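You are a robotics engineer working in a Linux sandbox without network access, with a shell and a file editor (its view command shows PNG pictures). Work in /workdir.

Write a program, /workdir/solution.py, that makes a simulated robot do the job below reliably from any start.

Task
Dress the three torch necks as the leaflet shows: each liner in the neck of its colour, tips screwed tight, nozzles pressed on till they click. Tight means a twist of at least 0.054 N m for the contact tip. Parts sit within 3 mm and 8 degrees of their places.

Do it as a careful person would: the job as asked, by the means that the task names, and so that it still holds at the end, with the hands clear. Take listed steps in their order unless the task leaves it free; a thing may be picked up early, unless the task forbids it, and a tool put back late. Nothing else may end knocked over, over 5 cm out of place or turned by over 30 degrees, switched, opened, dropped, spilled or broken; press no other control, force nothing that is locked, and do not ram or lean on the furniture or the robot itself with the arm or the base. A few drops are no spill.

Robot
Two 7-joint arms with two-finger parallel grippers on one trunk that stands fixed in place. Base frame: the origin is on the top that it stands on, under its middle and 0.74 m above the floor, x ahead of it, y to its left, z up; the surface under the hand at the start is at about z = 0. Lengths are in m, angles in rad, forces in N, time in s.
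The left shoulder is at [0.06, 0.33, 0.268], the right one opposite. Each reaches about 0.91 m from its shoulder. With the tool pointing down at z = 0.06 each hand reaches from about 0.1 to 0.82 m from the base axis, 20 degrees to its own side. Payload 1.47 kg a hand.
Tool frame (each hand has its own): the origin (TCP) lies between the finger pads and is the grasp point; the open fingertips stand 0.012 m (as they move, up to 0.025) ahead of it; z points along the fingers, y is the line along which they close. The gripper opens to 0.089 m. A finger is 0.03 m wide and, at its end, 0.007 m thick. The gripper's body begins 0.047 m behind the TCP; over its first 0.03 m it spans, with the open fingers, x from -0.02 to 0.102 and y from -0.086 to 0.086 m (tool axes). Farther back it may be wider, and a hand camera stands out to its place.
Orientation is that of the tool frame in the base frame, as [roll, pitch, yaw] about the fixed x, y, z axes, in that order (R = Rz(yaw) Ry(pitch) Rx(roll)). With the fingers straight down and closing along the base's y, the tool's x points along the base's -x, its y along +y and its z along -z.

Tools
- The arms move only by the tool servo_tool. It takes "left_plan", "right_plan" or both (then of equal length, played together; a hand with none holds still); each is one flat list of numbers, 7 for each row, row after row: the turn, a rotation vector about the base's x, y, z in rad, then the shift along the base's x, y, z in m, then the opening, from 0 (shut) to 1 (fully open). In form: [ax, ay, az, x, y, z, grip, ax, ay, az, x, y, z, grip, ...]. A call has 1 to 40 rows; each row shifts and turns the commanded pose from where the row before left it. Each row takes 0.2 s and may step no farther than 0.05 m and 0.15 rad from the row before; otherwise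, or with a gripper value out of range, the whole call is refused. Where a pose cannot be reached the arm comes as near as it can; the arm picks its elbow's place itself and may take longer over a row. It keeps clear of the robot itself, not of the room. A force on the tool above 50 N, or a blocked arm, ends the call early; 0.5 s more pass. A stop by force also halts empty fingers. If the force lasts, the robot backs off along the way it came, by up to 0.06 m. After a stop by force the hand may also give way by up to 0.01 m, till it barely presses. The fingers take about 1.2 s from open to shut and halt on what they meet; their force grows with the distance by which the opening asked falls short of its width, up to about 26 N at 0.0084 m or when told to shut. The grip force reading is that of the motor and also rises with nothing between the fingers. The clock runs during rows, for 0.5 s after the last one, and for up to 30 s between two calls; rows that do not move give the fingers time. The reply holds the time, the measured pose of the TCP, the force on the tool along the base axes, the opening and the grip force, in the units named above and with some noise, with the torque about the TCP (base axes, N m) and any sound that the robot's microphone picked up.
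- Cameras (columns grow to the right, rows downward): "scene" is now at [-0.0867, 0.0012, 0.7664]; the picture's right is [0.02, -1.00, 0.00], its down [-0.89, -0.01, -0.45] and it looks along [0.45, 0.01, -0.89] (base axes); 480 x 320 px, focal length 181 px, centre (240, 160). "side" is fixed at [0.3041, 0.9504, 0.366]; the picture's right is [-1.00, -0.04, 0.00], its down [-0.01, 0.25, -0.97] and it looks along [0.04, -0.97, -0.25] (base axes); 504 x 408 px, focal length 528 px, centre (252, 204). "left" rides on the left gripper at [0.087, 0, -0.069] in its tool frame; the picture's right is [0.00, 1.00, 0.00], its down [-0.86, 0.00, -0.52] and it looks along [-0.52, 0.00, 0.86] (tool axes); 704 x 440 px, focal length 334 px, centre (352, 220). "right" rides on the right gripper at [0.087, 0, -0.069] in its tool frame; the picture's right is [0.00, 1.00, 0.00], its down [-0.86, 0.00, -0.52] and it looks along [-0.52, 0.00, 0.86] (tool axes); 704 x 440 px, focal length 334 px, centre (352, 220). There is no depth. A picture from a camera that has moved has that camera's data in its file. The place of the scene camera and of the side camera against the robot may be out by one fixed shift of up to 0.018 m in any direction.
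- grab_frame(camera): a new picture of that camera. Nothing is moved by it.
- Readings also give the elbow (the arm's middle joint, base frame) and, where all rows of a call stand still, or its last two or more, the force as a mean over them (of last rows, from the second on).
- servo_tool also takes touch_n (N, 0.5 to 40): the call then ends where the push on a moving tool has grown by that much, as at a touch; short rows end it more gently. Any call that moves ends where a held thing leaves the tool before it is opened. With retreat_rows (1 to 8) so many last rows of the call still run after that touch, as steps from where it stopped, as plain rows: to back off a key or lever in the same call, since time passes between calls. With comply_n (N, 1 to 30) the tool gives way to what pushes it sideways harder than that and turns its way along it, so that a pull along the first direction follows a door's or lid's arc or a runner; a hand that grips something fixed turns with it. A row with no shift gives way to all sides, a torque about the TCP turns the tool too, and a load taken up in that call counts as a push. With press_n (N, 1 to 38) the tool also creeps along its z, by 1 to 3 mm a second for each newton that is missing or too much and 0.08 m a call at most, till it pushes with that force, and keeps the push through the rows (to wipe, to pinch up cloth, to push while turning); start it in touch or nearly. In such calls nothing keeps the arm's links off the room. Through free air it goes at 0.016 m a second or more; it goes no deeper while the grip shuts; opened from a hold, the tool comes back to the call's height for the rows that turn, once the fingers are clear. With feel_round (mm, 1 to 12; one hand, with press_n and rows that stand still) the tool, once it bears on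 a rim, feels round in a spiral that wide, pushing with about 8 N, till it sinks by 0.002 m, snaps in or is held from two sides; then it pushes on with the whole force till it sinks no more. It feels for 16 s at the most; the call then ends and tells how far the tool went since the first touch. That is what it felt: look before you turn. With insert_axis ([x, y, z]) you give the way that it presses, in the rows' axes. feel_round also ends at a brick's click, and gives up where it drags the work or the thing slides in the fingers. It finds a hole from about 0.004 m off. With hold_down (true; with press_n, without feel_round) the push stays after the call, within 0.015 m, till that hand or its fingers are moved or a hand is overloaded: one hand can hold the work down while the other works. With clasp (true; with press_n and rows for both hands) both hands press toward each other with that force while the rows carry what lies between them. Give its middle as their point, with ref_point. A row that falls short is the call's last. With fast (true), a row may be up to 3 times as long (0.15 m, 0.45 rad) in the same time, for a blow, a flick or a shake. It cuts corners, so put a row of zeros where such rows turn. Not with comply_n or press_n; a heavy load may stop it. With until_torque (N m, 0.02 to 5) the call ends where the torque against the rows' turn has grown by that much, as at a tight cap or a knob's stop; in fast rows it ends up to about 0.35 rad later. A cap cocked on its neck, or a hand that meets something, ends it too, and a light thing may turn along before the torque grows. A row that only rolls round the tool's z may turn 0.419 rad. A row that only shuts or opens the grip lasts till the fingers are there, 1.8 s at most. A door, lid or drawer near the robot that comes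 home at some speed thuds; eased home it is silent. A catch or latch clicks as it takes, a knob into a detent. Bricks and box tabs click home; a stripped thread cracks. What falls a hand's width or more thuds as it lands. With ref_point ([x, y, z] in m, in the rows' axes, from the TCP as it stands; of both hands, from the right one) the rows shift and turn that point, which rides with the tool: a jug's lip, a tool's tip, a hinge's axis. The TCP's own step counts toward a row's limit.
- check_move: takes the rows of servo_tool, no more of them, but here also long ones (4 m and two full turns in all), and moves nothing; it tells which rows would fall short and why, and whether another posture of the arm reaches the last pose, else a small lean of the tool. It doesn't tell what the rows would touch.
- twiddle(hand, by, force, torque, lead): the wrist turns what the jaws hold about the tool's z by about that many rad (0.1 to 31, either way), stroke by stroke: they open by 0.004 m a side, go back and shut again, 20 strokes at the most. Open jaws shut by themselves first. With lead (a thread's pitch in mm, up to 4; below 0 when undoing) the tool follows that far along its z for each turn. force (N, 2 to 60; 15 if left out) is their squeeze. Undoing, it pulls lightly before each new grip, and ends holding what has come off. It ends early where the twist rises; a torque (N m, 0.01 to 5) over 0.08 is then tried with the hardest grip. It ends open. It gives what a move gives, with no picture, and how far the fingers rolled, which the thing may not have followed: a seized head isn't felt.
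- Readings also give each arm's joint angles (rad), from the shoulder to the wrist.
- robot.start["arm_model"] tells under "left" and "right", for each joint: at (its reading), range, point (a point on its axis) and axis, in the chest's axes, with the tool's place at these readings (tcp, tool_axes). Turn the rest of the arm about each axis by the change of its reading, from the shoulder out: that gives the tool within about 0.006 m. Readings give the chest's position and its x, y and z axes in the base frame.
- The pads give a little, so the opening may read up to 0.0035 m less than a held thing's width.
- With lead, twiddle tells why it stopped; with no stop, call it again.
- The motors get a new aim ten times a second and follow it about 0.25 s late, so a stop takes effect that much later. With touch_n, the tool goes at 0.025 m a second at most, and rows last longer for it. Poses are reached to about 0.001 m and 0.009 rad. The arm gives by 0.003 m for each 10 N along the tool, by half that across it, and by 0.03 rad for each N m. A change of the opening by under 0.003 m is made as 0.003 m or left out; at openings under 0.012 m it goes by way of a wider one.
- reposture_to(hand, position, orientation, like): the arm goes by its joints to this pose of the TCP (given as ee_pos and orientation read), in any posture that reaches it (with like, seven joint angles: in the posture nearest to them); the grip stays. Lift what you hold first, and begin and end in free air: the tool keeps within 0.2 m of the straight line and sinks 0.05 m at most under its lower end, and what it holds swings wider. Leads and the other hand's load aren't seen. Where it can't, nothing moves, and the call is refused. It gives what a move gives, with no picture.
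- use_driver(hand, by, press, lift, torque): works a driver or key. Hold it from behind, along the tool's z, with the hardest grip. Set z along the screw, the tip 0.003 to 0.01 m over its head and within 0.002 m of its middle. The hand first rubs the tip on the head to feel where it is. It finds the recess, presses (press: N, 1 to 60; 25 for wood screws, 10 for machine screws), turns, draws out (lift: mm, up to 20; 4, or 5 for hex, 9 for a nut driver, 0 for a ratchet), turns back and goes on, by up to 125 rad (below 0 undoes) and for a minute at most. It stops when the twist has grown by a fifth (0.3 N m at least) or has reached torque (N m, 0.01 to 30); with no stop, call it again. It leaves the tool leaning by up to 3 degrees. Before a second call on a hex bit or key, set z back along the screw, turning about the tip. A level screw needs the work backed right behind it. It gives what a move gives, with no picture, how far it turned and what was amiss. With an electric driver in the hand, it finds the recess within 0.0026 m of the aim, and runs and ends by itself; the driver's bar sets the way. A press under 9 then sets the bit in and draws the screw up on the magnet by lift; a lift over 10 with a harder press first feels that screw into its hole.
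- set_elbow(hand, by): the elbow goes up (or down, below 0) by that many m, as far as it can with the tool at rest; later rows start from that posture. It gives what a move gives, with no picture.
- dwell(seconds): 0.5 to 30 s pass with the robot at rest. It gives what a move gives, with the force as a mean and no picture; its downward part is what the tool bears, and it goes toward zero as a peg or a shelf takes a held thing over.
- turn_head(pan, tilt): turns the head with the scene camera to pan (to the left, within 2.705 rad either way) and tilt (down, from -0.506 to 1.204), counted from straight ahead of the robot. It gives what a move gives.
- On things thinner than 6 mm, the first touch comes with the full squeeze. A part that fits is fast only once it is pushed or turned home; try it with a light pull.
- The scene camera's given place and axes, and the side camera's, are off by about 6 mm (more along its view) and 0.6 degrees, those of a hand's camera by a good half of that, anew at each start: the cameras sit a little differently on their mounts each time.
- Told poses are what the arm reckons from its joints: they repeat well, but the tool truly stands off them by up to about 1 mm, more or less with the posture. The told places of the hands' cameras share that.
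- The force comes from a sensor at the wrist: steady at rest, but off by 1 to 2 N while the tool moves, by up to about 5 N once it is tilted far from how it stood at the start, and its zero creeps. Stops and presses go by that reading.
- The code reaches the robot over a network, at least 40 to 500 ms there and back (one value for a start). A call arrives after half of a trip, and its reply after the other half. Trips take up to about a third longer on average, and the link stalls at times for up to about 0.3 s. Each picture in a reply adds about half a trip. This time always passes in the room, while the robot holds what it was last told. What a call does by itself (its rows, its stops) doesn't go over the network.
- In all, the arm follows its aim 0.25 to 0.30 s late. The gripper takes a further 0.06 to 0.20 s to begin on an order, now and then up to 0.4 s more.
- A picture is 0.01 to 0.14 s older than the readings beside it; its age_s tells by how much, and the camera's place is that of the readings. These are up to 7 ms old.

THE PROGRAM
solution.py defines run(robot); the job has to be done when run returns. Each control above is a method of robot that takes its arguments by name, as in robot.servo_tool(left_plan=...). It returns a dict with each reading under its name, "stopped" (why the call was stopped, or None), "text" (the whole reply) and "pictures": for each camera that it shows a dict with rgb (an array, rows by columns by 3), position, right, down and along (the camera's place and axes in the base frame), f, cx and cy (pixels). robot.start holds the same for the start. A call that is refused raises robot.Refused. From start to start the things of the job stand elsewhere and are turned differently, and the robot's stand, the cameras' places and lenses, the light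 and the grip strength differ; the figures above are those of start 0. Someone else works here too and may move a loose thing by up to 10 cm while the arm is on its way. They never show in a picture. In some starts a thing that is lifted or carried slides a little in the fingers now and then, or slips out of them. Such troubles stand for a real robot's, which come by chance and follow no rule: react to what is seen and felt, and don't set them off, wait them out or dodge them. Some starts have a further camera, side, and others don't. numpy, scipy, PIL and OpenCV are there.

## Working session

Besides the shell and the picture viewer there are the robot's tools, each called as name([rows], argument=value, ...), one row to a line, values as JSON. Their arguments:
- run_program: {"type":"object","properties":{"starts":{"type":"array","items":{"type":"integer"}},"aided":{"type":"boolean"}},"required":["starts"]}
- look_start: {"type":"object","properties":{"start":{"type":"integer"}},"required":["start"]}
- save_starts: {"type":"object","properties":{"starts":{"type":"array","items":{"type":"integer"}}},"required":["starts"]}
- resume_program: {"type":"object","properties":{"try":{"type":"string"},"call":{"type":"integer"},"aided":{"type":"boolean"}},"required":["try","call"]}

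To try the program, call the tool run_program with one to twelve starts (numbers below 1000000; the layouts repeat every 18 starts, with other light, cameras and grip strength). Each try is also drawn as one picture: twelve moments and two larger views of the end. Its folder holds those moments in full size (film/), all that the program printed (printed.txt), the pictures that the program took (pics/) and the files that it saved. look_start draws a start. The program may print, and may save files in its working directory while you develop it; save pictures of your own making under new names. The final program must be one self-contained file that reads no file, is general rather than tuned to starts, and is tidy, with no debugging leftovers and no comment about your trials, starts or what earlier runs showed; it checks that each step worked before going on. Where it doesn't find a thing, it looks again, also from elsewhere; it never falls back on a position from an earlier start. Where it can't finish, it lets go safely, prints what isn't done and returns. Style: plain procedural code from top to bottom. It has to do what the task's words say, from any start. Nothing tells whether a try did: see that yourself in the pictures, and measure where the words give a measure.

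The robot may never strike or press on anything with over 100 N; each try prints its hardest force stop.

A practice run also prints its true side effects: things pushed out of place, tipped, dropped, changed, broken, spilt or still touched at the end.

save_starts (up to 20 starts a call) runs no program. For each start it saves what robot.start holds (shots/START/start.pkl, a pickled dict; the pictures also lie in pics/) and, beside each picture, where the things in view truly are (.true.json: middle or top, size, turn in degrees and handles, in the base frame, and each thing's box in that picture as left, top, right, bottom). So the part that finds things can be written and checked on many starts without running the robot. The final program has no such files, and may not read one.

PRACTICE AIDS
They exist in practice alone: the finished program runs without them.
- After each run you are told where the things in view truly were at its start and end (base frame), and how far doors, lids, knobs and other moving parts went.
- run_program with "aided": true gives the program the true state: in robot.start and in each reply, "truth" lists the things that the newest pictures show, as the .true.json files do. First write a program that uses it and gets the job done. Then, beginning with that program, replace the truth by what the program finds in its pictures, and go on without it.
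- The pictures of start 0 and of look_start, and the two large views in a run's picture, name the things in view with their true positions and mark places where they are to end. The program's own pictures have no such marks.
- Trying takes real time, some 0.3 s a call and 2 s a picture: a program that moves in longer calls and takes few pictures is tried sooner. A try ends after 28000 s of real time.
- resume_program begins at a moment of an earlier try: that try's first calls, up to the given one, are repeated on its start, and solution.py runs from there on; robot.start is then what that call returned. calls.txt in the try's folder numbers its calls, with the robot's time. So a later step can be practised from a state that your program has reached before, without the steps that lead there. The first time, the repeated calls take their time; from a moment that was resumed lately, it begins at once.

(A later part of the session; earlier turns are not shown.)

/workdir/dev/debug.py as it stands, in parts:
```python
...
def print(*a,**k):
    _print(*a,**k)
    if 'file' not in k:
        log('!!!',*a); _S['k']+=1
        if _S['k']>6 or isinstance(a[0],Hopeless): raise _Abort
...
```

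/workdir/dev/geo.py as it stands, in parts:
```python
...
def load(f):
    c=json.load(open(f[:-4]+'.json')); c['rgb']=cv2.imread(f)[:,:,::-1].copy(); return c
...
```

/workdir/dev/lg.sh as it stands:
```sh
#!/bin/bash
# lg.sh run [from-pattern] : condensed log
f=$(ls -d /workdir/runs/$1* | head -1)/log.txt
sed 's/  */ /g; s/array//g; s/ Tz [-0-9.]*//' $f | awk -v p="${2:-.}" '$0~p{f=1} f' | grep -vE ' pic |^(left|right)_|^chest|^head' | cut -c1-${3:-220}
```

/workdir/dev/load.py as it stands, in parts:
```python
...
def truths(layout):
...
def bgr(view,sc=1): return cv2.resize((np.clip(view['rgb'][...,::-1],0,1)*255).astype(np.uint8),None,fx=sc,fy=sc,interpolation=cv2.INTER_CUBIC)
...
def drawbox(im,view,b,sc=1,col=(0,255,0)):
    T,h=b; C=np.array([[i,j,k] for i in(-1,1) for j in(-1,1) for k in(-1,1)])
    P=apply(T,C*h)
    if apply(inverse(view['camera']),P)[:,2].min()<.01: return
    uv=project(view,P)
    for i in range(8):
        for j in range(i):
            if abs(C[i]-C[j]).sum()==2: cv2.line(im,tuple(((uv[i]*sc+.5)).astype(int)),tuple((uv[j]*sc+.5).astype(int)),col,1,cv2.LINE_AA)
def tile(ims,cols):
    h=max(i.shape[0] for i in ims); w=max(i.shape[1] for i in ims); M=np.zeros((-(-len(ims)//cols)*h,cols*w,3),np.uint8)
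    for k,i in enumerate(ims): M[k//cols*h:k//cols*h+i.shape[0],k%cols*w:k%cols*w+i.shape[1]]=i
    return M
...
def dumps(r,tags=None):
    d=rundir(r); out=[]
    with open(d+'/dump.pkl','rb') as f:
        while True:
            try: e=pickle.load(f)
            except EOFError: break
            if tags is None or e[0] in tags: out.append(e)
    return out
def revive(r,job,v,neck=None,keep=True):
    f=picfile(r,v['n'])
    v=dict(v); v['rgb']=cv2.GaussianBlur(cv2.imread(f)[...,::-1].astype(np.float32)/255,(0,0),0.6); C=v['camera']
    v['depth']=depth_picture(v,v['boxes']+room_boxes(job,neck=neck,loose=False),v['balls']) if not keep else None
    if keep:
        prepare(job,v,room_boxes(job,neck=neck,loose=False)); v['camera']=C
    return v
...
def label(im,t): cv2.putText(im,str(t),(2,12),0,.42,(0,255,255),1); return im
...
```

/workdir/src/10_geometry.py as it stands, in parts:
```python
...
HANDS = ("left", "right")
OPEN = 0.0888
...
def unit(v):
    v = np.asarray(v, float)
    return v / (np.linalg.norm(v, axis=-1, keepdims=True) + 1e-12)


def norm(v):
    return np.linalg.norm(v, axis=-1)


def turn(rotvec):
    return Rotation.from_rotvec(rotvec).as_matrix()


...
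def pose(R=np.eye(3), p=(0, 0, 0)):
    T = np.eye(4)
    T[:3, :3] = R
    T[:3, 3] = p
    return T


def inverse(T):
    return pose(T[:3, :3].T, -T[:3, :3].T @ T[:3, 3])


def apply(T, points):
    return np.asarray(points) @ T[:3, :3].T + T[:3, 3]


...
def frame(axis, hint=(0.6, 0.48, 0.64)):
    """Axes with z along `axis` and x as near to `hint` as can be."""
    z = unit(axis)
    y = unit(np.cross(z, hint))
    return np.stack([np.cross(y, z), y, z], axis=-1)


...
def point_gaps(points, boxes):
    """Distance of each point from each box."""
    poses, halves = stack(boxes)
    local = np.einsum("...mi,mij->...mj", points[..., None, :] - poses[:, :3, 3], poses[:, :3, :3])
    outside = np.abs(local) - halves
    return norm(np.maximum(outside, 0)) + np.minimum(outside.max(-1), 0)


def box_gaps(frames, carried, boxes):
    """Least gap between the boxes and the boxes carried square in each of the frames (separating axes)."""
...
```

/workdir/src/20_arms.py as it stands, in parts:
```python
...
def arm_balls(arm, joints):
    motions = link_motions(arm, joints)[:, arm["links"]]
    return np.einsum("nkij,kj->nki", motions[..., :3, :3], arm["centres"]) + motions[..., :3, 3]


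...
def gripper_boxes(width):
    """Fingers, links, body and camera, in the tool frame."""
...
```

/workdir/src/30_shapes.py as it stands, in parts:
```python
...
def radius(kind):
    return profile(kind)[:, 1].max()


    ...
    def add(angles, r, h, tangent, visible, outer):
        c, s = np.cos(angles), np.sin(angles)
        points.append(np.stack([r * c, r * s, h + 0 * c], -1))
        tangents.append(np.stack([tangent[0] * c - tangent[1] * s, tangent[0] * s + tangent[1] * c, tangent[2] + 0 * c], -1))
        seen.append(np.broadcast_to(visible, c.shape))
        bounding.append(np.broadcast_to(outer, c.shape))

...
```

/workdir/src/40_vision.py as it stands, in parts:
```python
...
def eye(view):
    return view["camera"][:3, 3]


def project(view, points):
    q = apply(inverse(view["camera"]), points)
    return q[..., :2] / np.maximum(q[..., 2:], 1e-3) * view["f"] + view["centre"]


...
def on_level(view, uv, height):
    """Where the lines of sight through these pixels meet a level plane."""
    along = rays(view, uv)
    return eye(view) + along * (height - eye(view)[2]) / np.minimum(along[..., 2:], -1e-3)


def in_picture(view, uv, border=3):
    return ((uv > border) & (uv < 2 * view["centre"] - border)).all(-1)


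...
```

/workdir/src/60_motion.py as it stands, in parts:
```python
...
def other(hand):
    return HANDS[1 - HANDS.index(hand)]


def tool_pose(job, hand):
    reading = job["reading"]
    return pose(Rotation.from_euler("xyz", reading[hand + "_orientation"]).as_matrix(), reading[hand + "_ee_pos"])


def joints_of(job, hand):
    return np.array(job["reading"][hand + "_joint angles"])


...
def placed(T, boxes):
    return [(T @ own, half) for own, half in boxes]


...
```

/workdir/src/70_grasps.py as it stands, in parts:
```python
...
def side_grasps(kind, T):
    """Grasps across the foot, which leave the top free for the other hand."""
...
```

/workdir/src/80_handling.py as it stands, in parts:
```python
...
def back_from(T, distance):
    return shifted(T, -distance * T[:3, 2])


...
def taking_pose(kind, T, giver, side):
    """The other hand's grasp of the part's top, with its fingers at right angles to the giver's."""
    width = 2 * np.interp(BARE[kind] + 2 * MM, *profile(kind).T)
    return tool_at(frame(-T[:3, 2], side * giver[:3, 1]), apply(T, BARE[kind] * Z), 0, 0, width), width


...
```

```bash
cd /workdir && cat > /tmp/m.py <<'E'
exec(open('/workdir/dev/load.py').read())
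for kind in('red liner','tip','nozzle'):
    T=pose(frame(X,Z)); seen=set()
    for tool,cost,U in side_grasps(kind,T):
        V=inverse(tool)@U; key=tuple(V[:3,2].round(2))
        if key in seen: continue
        seen.add(key); P,w=taking_pose(kind,V,np.eye(4),1); G=gripper_boxes(2*radius(kind))
        print(kind,V[:3,2].round(2),[(box_gaps(back_from(P,d)[None],gripper_boxes(w+.016),G[4:])[0]*1000).round(1).item() for d in(0,.005,.02,.04,.06)])
prev=None
for e in dumps('014_start1'):
    L=[t['centre'] for t in e[3] if 'leaflet' in t['name']]
    if L and 400<e[1]<490: print(e[0],e[1],L[0])
E
OMP_NUM_THREADS=1 python3 /tmp/m.py
```

```text
red liner [-1.  0.  0.] [22.6, 23.2, 30.6, 48.6, 60.9]
red liner [-0.99  0.   -0.14] [19.0, 22.7, 27.9, 45.7, 58.5]
red liner [-0.99  0.    0.14] [25.5, 26.2, 39.8, 59.5, 74.2]
red liner [1. 0. 0.] [20.9, 20.9, 20.9, 28.6, 36.9]
red liner [0.99 0.   0.14] [25.5, 26.2, 35.5, 44.6, 55.3]
red liner [ 0.99  0.   -0.14] [7.7, 7.7, 7.7, 18.8, 29.0]
tip [-1.  0.  0.] [14.2, 16.1, 22.2, 40.2, 54.2]
tip [-0.99  0.   -0.14] [10.1, 15.1, 19.0, 36.8, 51.7]
tip [-0.99  0.    0.14] [17.2, 17.9, 30.8, 50.5, 65.2]
tip [1. 0. 0.] [14.2, 15.1, 15.1, 20.2, 30.2]
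tip [0.99 0.   0.14] [17.2, 17.9, 28.6, 35.7, 47.4]
tip [ 0.99  0.   -0.14] [1.9, 1.9, 1.9, 10.0, 20.1]
nozzle [-1.  0.  0.] [3.9, 8.0, 21.0, 41.0, 52.0]
nozzle [-0.99  0.   -0.14] [3.5, 4.2, 17.0, 36.9, 47.7]
nozzle [-0.99  0.    0.14] [10.8, 15.8, 30.5, 48.7, 65.2]
nozzle [1. 0. 0.] [3.9, 4.5, 4.5, 17.9, 29.0]
nozzle [0.99 0.   0.14] [10.8, 15.8, 18.2, 32.5, 43.7]
nozzle [ 0.99  0.   -0.14] [-8.6, -8.6, -8.6, 4.8, 16.8]
gauge 411 [0.478, -0.127, 0.133]
gauge 415 [0.478, -0.127, 0.133]
height 423 [0.478, -0.127, 0.133]
height 431 [0.478, -0.127, 0.133]
dress 431 [0.478, -0.127, 0.133]
update 437 [0.478, -0.127, 0.133]
update 454 [0.478, -0.127, 0.133]
gauge 469 [0.478, -0.127, 0.133]
gauge 486 [0.487, -0.126, 0.133]
```

```bash
cd /workdir && dev/lg.sh 014_start1 " 469 | 470 " 190 | head -24; cat > /tmp/m.py <<'E'
exec(open('/workdir/dev/load.py').read())
print(open('dev/load.py').read()[-900:])
E
python3 /tmp/m.py; ls runs/014_start1/film
```

```text
 gauge fit 0.38 in tool [-2.7 -0.1 19. ] [-0.997 -0.001 0.077] moved [ 0.1 -0.1 -1.1] foot [331.4 -15.3 88.1] [-0. -0.749 0.662] bias {'l': ([1.4, 0.6, 0.3]), 'r': ([ 0.2, -0.2, 0.4])} | tru
 470 servo r 1017.5 [330.2 -73.1 137.4] F [0.8, -0.6, -0.2] w 0.0281 e [ 0.2 -0.2 -0.7] [-3. -3. 1.] 
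 471 servo r 1020.2 [329.8 -46.6 114.4] F [0.6, -0.4, -0.4] w 0.0281 {'touch_n': 4} e [-0.2 0. -0.6] [-4. -3. 1.] 
 472 servo r 1021.8 [329.7 -46.9 114.3] F [0.6, -1.1, -0.3] w 0.0125 e [-0.3 -0.3 -0.7] [-7. -3. 1.] 
 473 servo l 1023.3 [330.1 -0.3 99.2] F [-0.5, -0.5, -0.7] w 0.03 e [0.1 0.4 0.6] [ 4. 3. -0.] 
 474 servo l 1024.7 [330.3 35.7 133.3] F [-0.5, -0.5, -0.6] w 0.03 e [ 0.3 0.4 -0.1] [4. 1. 1.] 
bring_to_neck right tip yellow
 475 repos l 1026.7 [431.8 240. 247.6] F [-0.6, 0.1, -0.8] w 0.03 e [0.5 1.3 0.4] [-3. -1. 2.] 
 476 repos l 1028.7 [279.2 535. 340.3] F [-0.1, -0.1, 0.5] w 0.03 e [-0.2 0.4 0.3] [-0. -0. -1.] 
 477 repos r 1031.0 [330. -46.6 240.1] F [0.8, -0.7, -0.4] w 0.0122 e [ 0. -0.5 0.1] [ 2. 3. -0.] 
 478 repos r 1033.4 [253.7 -86. 237.7] F [0.4, -0.7, 0.0] w 0.0122 e [-0.3 0.2 0.2] [-2. 0. -0.] 
 479 repos r 1035.7 [ 241.2 -186. 240.2] F [-0.1, -0.8, -0.3] w 0.0122 e [-0.3 -0.1 0.2] [-1. 1. -3.] 
 480 repos r 1036.9 [ 241.7 -186.1 202.5] F [-0.1, -0.6, -0.5] w 0.0122 e [ 0.2 -0.2 -0.3] [ 1. 1. -5.] 
 481 repos l 1039.4 [504.6 258.5 364.1] F [-0.1, -0.4, 0.0] w 0.03 e [ 0.9 -1.4 0.2] [ 3. 5. -6.] 
 482 repos l 1041.2 [ 383.2 -148.3 299.3] F [0.1, -0.4, 0.2] w 0.03 e [ 0. -0.3 -0.7] [ 2. 3. -4.] 
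 483 repos l 1042.5 [ 382.8 -148.2 236.7] F [-1.6, -1.1, 1.9] w 0.03 e [-0.4 -0.2 0.4] [-1. -2. -3.] 
 484 servo l 1044.3 [ 383.7 -147.6 236.5] F [-0.6, -0.6, 0.4] w 0.0885 e [0.5 0.4 0.2] [ 1. -6. -1.] 
set_on right yellow
 gauge fit 0.37 in tool [ 0.1 -0.1 40.5] [-0.006 -0.001 -1. ] moved [-0.1 -0.1 -0.2] foot [ 242.5 -186.5 162.9] [ 0.008 -0.001 1. ] bias {'l': ([ 0.1, -1.1, -0.5]), 'r': ([ 1.3, -0.3, 0.9])}
 488 servo r 1047.4 [ 239.8 -185.3 186.5] F [0.0, -0.8, -0.5] w 0.0122 {'touch_n': 5} e [ 0.1 0.2 -0.2] [-1. 1. 4.] 
 gauge fit 0.36 in tool [ 0.2 -0. 40.5] [-0.004 -0.003 -1. ] moved [ 0.1 0.1 -0.1] foot [ 241.3 -185.6 147.1] [-0.001 -0.001 1. ] bias {'l': ([ 0.1, -1. , -0.7]), 'r': ([ 1.5, -0.2, 1.1])} |
 492 servo r 1050.0 [ 239.9 -185.2 186.8] F [0.2, -0.9, -0.5] w 0.0122 {'touch_n': 5} e [0.1 0.3 0.4] [ 1. -1. 4.] 
 493 servo r 1054.4 [ 240.2 -185.4 161.5] F [0.1, -0.2, 0.2] w 0.0122 {'touch_n': 3} e [0.4 0.1 4.5] [ 1. -1. 4.] ['stopped in row 18 (right hand): the force on the tool changed by as much a
 lowered to [ 241.7 -185.7 122.1] | truth d=[-1.7 0.7 17.9] tilt 0 yaw -91.0 z [0.121, 0.158]
 dots(im,project(v,P),sc,col)
    u=((project(v,pt)+.5)*sc).astype(int); H=half*sc
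    im=cv2.copyMakeBorder(im,H,H,H,H,0); u=np.clip(u,0,[im.shape[1]-2*H,im.shape[0]-2*H])
    return im[u[1]:u[1]+2*H,u[0]:u[0]+2*H][::-1,::-1].copy()
def label(im,t): cv2.putText(im,str(t),(2,12),0,.42,(0,255,255),1); return im
def truth_of(tr,kind,p):
    T=[t for t in tr if (t['name'].replace(' wire','') if 'liner' in t['name'] else t['name'].split()[-1])==kind]
    return min(T,key=lambda t:norm(np.array(t['centre'])-p)) if T else None

_PF={}
def picfile(r,n):
    if r not in _PF:
        d=rundir(r); ns=[int(l.split()[0]) for l in open(d+'/log.txt') if l.split()[1:2]==['pic']]
        fs=sorted([f for f in glob.glob(d+'/pics/*.png') if not os.path.basename(f).startswith('000')],key=lambda f:int(os.path.basename(f).split('_')[0]))
        _PF[r]=dict(zip(ns,fs[len(fs)-len(ns):]))
    return _PF[r][n]

00_0s.png
01_37s.png
02_99s.png
03_145s.png
04_209s.png
05_335s.png
06_472s.png
07_767s.png
08_914s.png
09_1137s.png
10_1399s.png
11_1607s.png
```

```bash
cd /workdir && cat > /tmp/m.py <<'E'
exec(open('/workdir/dev/load.py').read())
e=[e for e in dumps('014_start1',['gauge']) if e[1]==486][0]; job=e[2][0]
T=tool_pose(job,'left'); L=job['furniture'][-2]; print(T.round(3), joints_of(job,'left'))
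print([(box_gaps(T[None],[b],[L])[0]*1000).round().item() for b in gripper_boxes(OPEN)])
A=job['arms']['left']; c=arm_balls(A,joints_of(job,'left'))[0]; print(((point_gaps(c,[L])[:,0]-A['radii'])*1000).round())
print((apply(inverse(L[0]),c[-6:])*1000).round(), (apply(inverse(L[0])@T,np.array([[0,0,0],[0,0,-.15],[.087,0,-.07]]))*1000).round())
ims=[]
for v in e[2][2]:
    v=revive('014_start1',job,v); im=bgr(v); drawbox(im,v,L)
    if v['hand']=='right':
        for b in placed(T,gripper_boxes(OPEN)): drawbox(im,v,b,col=(0,0,255))
    ims.append(im)
cv2.imwrite('v/a.png',tile(ims,2))
E
OMP_NUM_THREADS=1 python3 /tmp/m.py
```

```text
[[ 0.725  0.257 -0.639  0.384]
 [ 0.193 -0.966 -0.17  -0.148]
 [-0.661  0.    -0.75   0.236]
 [ 0.     0.     0.     1.   ]] [0.712 0.698 0.019 1.121 0.583 1.74  0.965]
[1000.0, 1000.0, 1000.0, 1000.0, 100.0, 94.0, 90.0, 86.0, 69.0, 14.0, 32.0, 145.0]
[332. 339. 354. 374. 417. 413. 412. 392. 380. 370. 338. 309. 324. 273. 228. 172. 122.  69.  78. 104.]
[[241. 195. 361.]
 [257. 134. 302.]
 [272.  74. 243.]
 [178.   7. 201.]
 [227.  13. 196.]
 [277.  19. 191.]] [[ 30. -11. 218.]
 [178.   7. 202.]
 [ 89.   9. 125.]]
```

View /workdir/v/a.png

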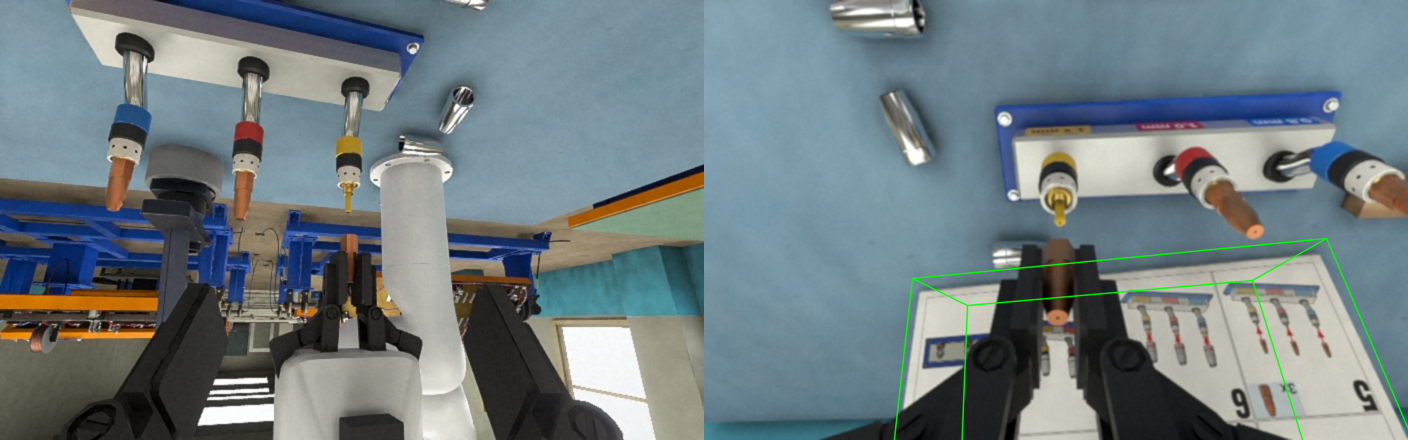

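```bash
cd /workdir && cat > /tmp/m.py <<'E'
exec(open('/workdir/dev/load.py').read())
C=[]
for r in('014_start1','014_start4','014_start6','014_start2'):
  for e in dumps(r,['gauge','height']):
    job=e[2][0]
    for v in e[2][-1]:
        T=tool_pose(job,other(v['hand'])); p=apply(T,[.11,0,-.09]); uv=project(v,p); s=unit(apply(inverse(T),eye(v))-[.09,0,-.08])
        if in_picture(v,uv,40) and apply(inverse(v['camera']),p)[2]>.05: C.append((abs(s[1]),r,job,v,T,p))
C.sort(key=lambda c:-c[0]); print(len(C),[round(c[0],2) for c in C[:40]])
ims=[]
for _,r,job,v,T,p in C[:16:2]+C[-4:]:
    v=revive(r,job,v); im=bgr(v,2)
    for b in placed(T,gripper_boxes(OPEN))[-4:]: drawbox(im,v,b,2,col=(0,0,255))
    u=(project(v,p)*2).astype(int); im=cv2.copyMakeBorder(im,170,170,170,170,0); ims.append(im[u[1]:u[1]+340,u[0]:u[0]+340])
cv2.imwrite('v/a.png',tile(ims,4))
E
OMP_NUM_THREADS=1 python3 /tmp/m.py
```

```text
112 [np.float64(0.57), np.float64(0.56), np.float64(0.56), np.float64(0.43), np.float64(0.43), np.float64(0.42), np.float64(0.42), np.float64(0.36), np.float64(0.36), np.float64(0.31), np.float64(0.31), np.float64(0.31), np.float64(0.31), np.float64(0.31), np.float64(0.31), np.float64(0.31), np.float64(0.31), np.float64(0.31), np.float64(0.31), np.float64(0.31), np.float64(0.31), np.float64(0.3), np.float64(0.3), np.float64(0.3), np.float64(0.3), np.float64(0.3), np.float64(0.3), np.float64(0.3), np.float64(0.3), np.float64(0.3), np.float64(0.3), np.float64(0.3), np.float64(0.3), np.float64(0.29), np.float64(0.29), np.float64(0.29), np.float64(0.29), np.float64(0.29), np.float64(0.29), np.float64(0.29)]
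```

View /workdir/v/a.png

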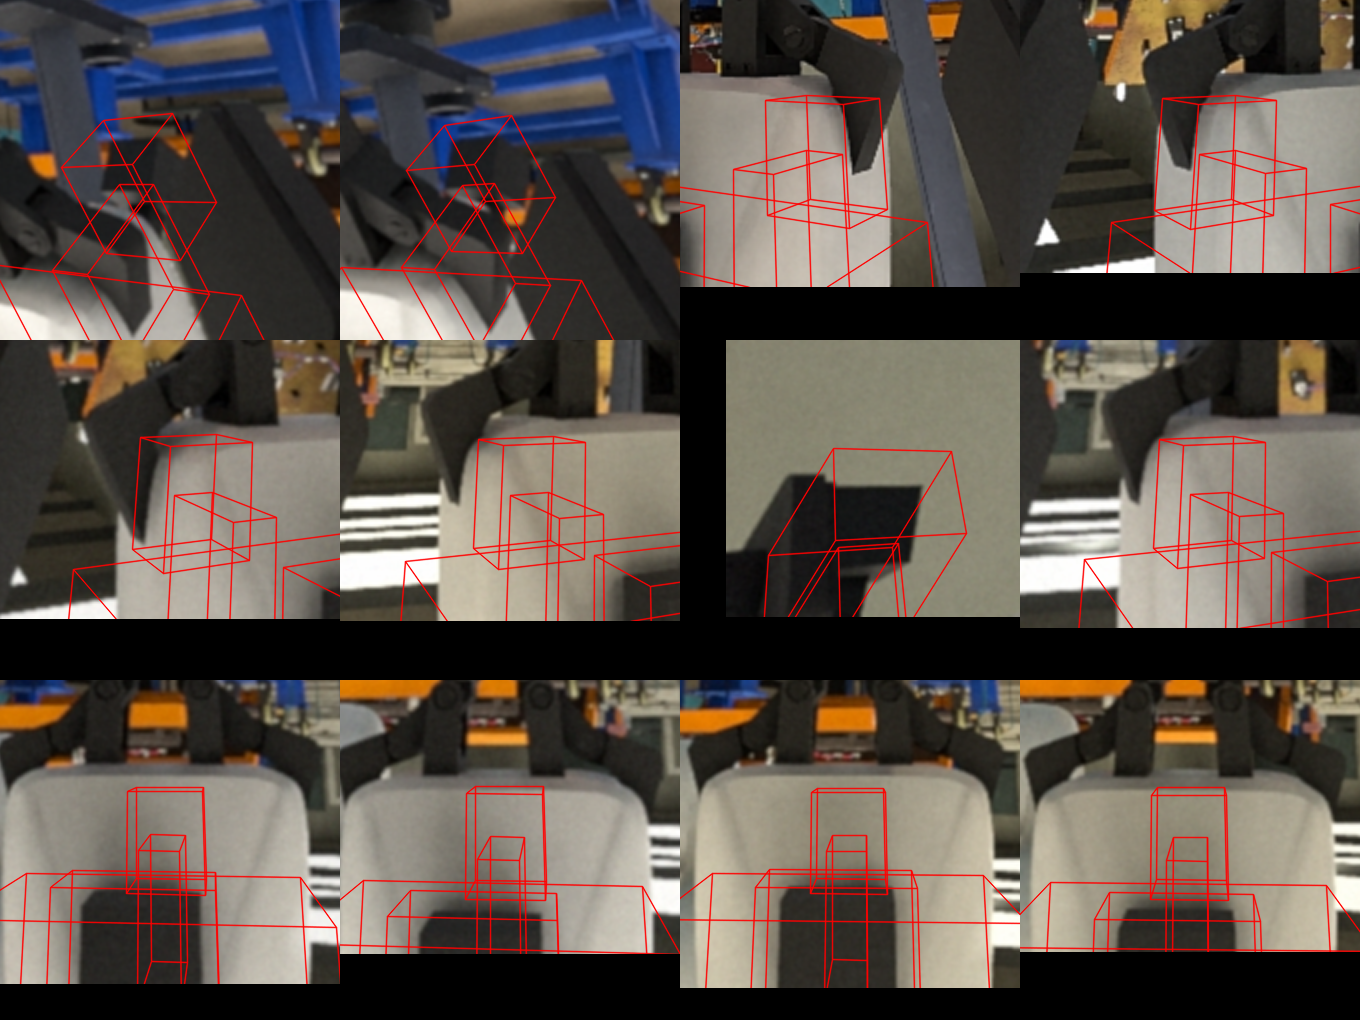

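```bash
cd /workdir && cat > /tmp/m.py <<'E'
exec(open('/workdir/dev/load.py').read())
ims=[]
for s in range(18):
    st=pickle.load(open(f'shots/{s}/start.pkl','rb'))
    for cam in('side','scene'):
      if cam not in st['pictures']: continue
      P=st['pictures'][cam]; v={'camera':pose(np.array([P['right'],P['down'],P['along']]).T,P['position']),'f':P['f'],'centre':np.array([P['cx'],P['cy']])-.5,'rgb':P['rgb']/255}
      for h in HANDS:
        T=tool_pose({'reading':st},h); p=apply(T,[.07,0,-.09]); d=unit(apply(inverse(T),eye(v))-[.09,0,-.08])
        if cam=='side' and in_picture(v,project(v,p),15) and abs(d[1])>.6:
            sc=max(1,int(round(norm(p-eye(v))/v['f']*2000))); im=bgr(v,sc)
            for b in placed(T,gripper_boxes(OPEN))[-5:]: drawbox(im,v,b,sc,col=(0,0,255))
            u=(project(v,p)*sc).astype(int); im=cv2.copyMakeBorder(im,220,220,220,220,0); ims.append(label(im[u[1]:u[1]+440,u[0]:u[0]+440].copy(),f'{s} {h} {abs(d[1]):.2f}'))
print(len(ims)); cv2.imwrite('v/a.png',tile(ims[:6],3))
E
OMP_NUM_THREADS=1 python3 /tmp/m.py
```

```text
19
```

View /workdir/v/a.png

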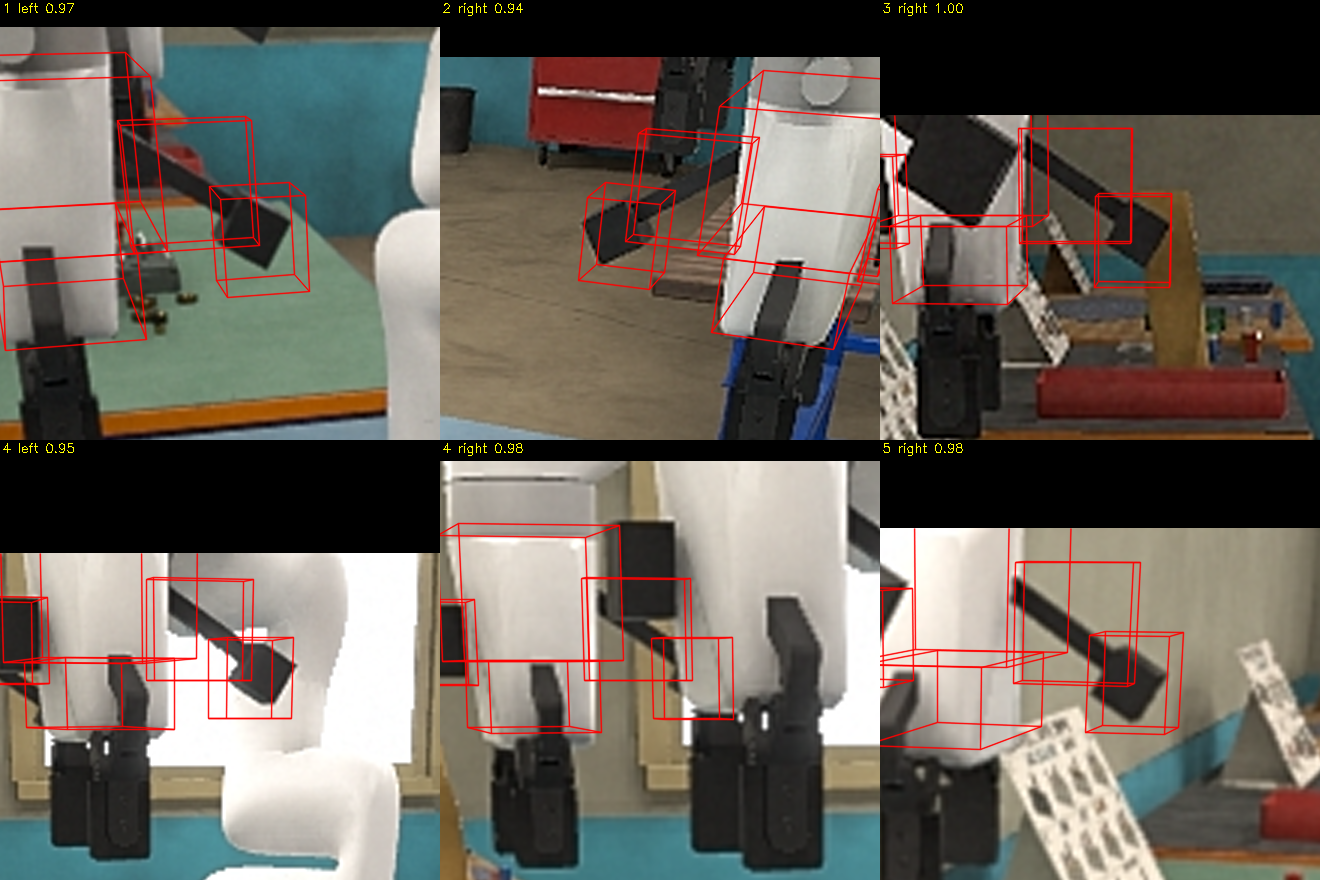

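```bash
cd /workdir && cat > /tmp/m.py <<'E'
exec(open('/workdir/dev/load.py').read())
print([t for k,t in truths(1) if k=='leaflet'][0])
D=dumps('014_start1'); job=[e for e in D if e[0]=='dress'][0][2][0]; L=job['furniture'][-2]; ims=[]
for e in [e for e in D if e[0]=='update'][:8]:
    v=revive('014_start1',job,e[2][1]); im=bgr(v); drawbox(im,v,L)
    if in_picture(v,project(v,L[0][:3,3]),20): ims.append(im)
st=pickle.load(open('shots/1/start.pkl','rb')); P=st['pictures']['side']; v={'camera':pose(np.array([P['right'],P['down'],P['along']]).T,P['position']),'f':P['f'],'centre':np.array([P['cx'],P['cy']])-.5,'rgb':P['rgb']/255}
im=bgr(v); drawbox(im,v,L); ims=ims[:3]+[im]
cv2.imwrite('v/a.png',tile(ims,2))
E
OMP_NUM_THREADS=1 python3 /tmp/m.py
```

```text
{'name': 'leaflet', 'centre': [0.478, -0.127, 0.133], 'size': [0.42, 0.193, 0.265], 'yaw': -86.0, 'tilt': 0, 'foot_top_z': [0.0, 0.265], 'box': [0, 102, 340, 431]}
```

View /workdir/v/a.png

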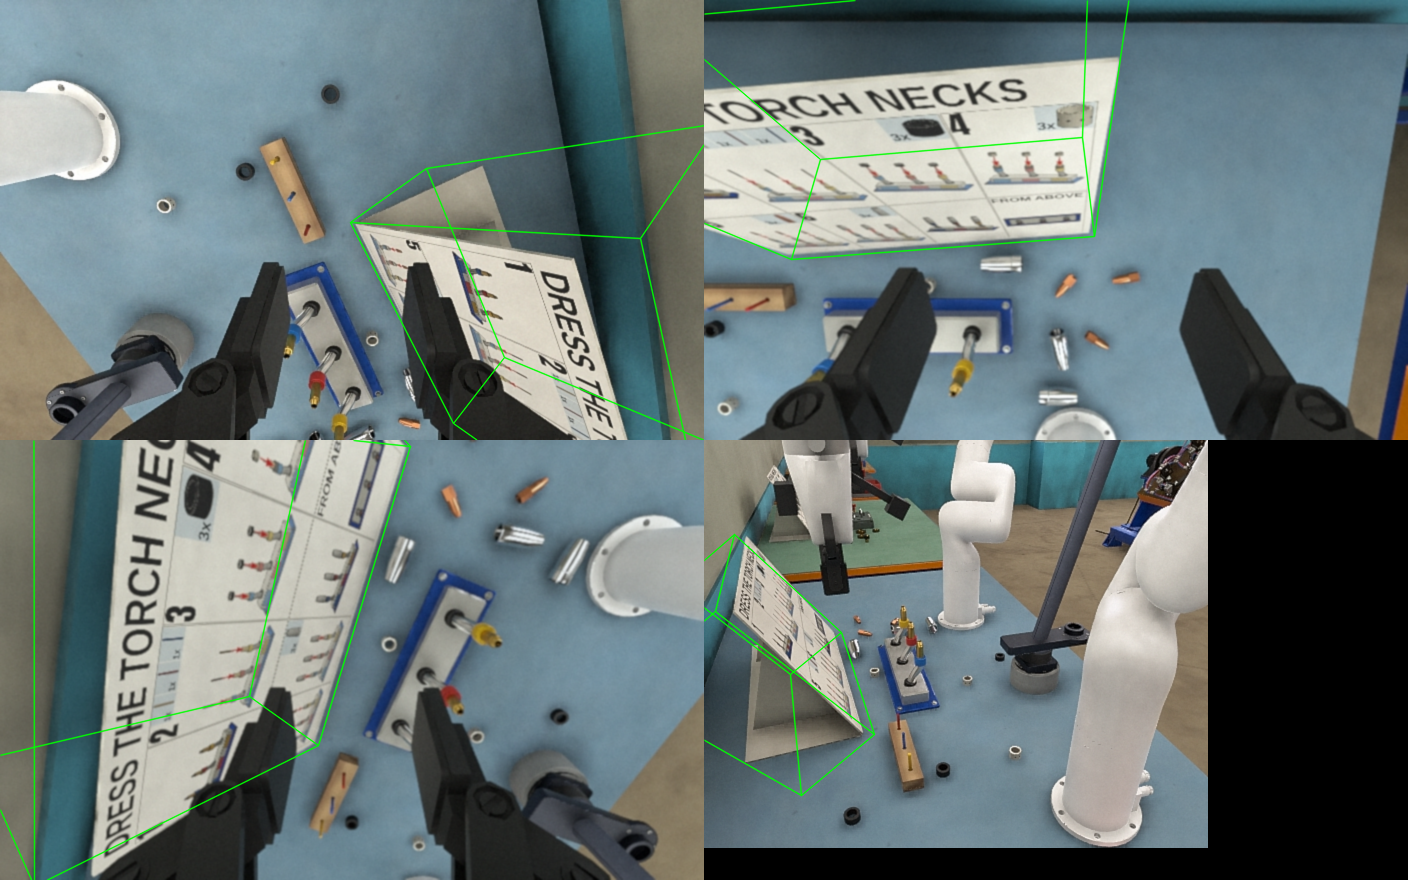

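```bash
cd /workdir && cat > /tmp/m.py <<'E'
exec(open('/workdir/dev/load.py').read())
D=dumps('014_start1'); job=[e for e in D if e[0]=='dress'][0][2][0]; L=job['furniture'][-2]; V=[]
for e in [e for e in D if e[0]=='update'][:8]:
    v=revive('014_start1',job,e[2][1])
    if in_picture(v,project(v,L[0][:3,3]),20): V.append(v)
F=pose(turn(np.radians(4)*Z),[.478,-.127,0])
for v,uv,z in((V[0],(574,258),.265),(V[1],(415,57),.265),(V[2],(92,435),.265),(V[0],(356,222),0),(V[1],(390,233),0),(V[2],(404,7),0),(V[0],(483,167),0)):
    print((apply(inverse(F),on_level(v,np.array(uv,float),z))*1000).round())
for s in range(18): print([(t['size'],t['centre'][0]) for k,t in truths(s) if k=='leaflet'],end=' ')
E
OMP_NUM_THREADS=1 python3 /tmp/m.py
```

```text
[ 55. 211. 265.]
[  58. -211.  265.]
[ 54. 206. 265.]
[-96. 209.   0.]
[ -96. -219.    0.]
[ -93. -216.    0.]
[ 96. 207.   0.]
[([0.42, 0.193, 0.265], 0.614)] [([0.42, 0.193, 0.265], 0.478)] [([0.42, 0.193, 0.265], 0.518)] [([0.42, 0.193, 0.265], 0.622)] [([0.42, 0.193, 0.265], 0.525)] [([0.42, 0.193, 0.265], 0.591)] [([0.42, 0.193, 0.265], 0.571)] [([0.42, 0.193, 0.265], 0.55)] [([0.42, 0.193, 0.265], 0.621)] [([0.42, 0.193, 0.265], 0.626)] [([0.42, 0.193, 0.265], 0.596)] [([0.42, 0.193, 0.265], 0.545)] [([0.42, 0.193, 0.265], 0.616)] [([0.42, 0.193, 0.265], 0.577)] [([0.42, 0.193, 0.265], 0.569)] [([0.42, 0.193, 0.265], 0.617)] [([0.42, 0.193, 0.265], 0.633)] [([0.42, 0.193, 0.265], 0.615)] 
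```

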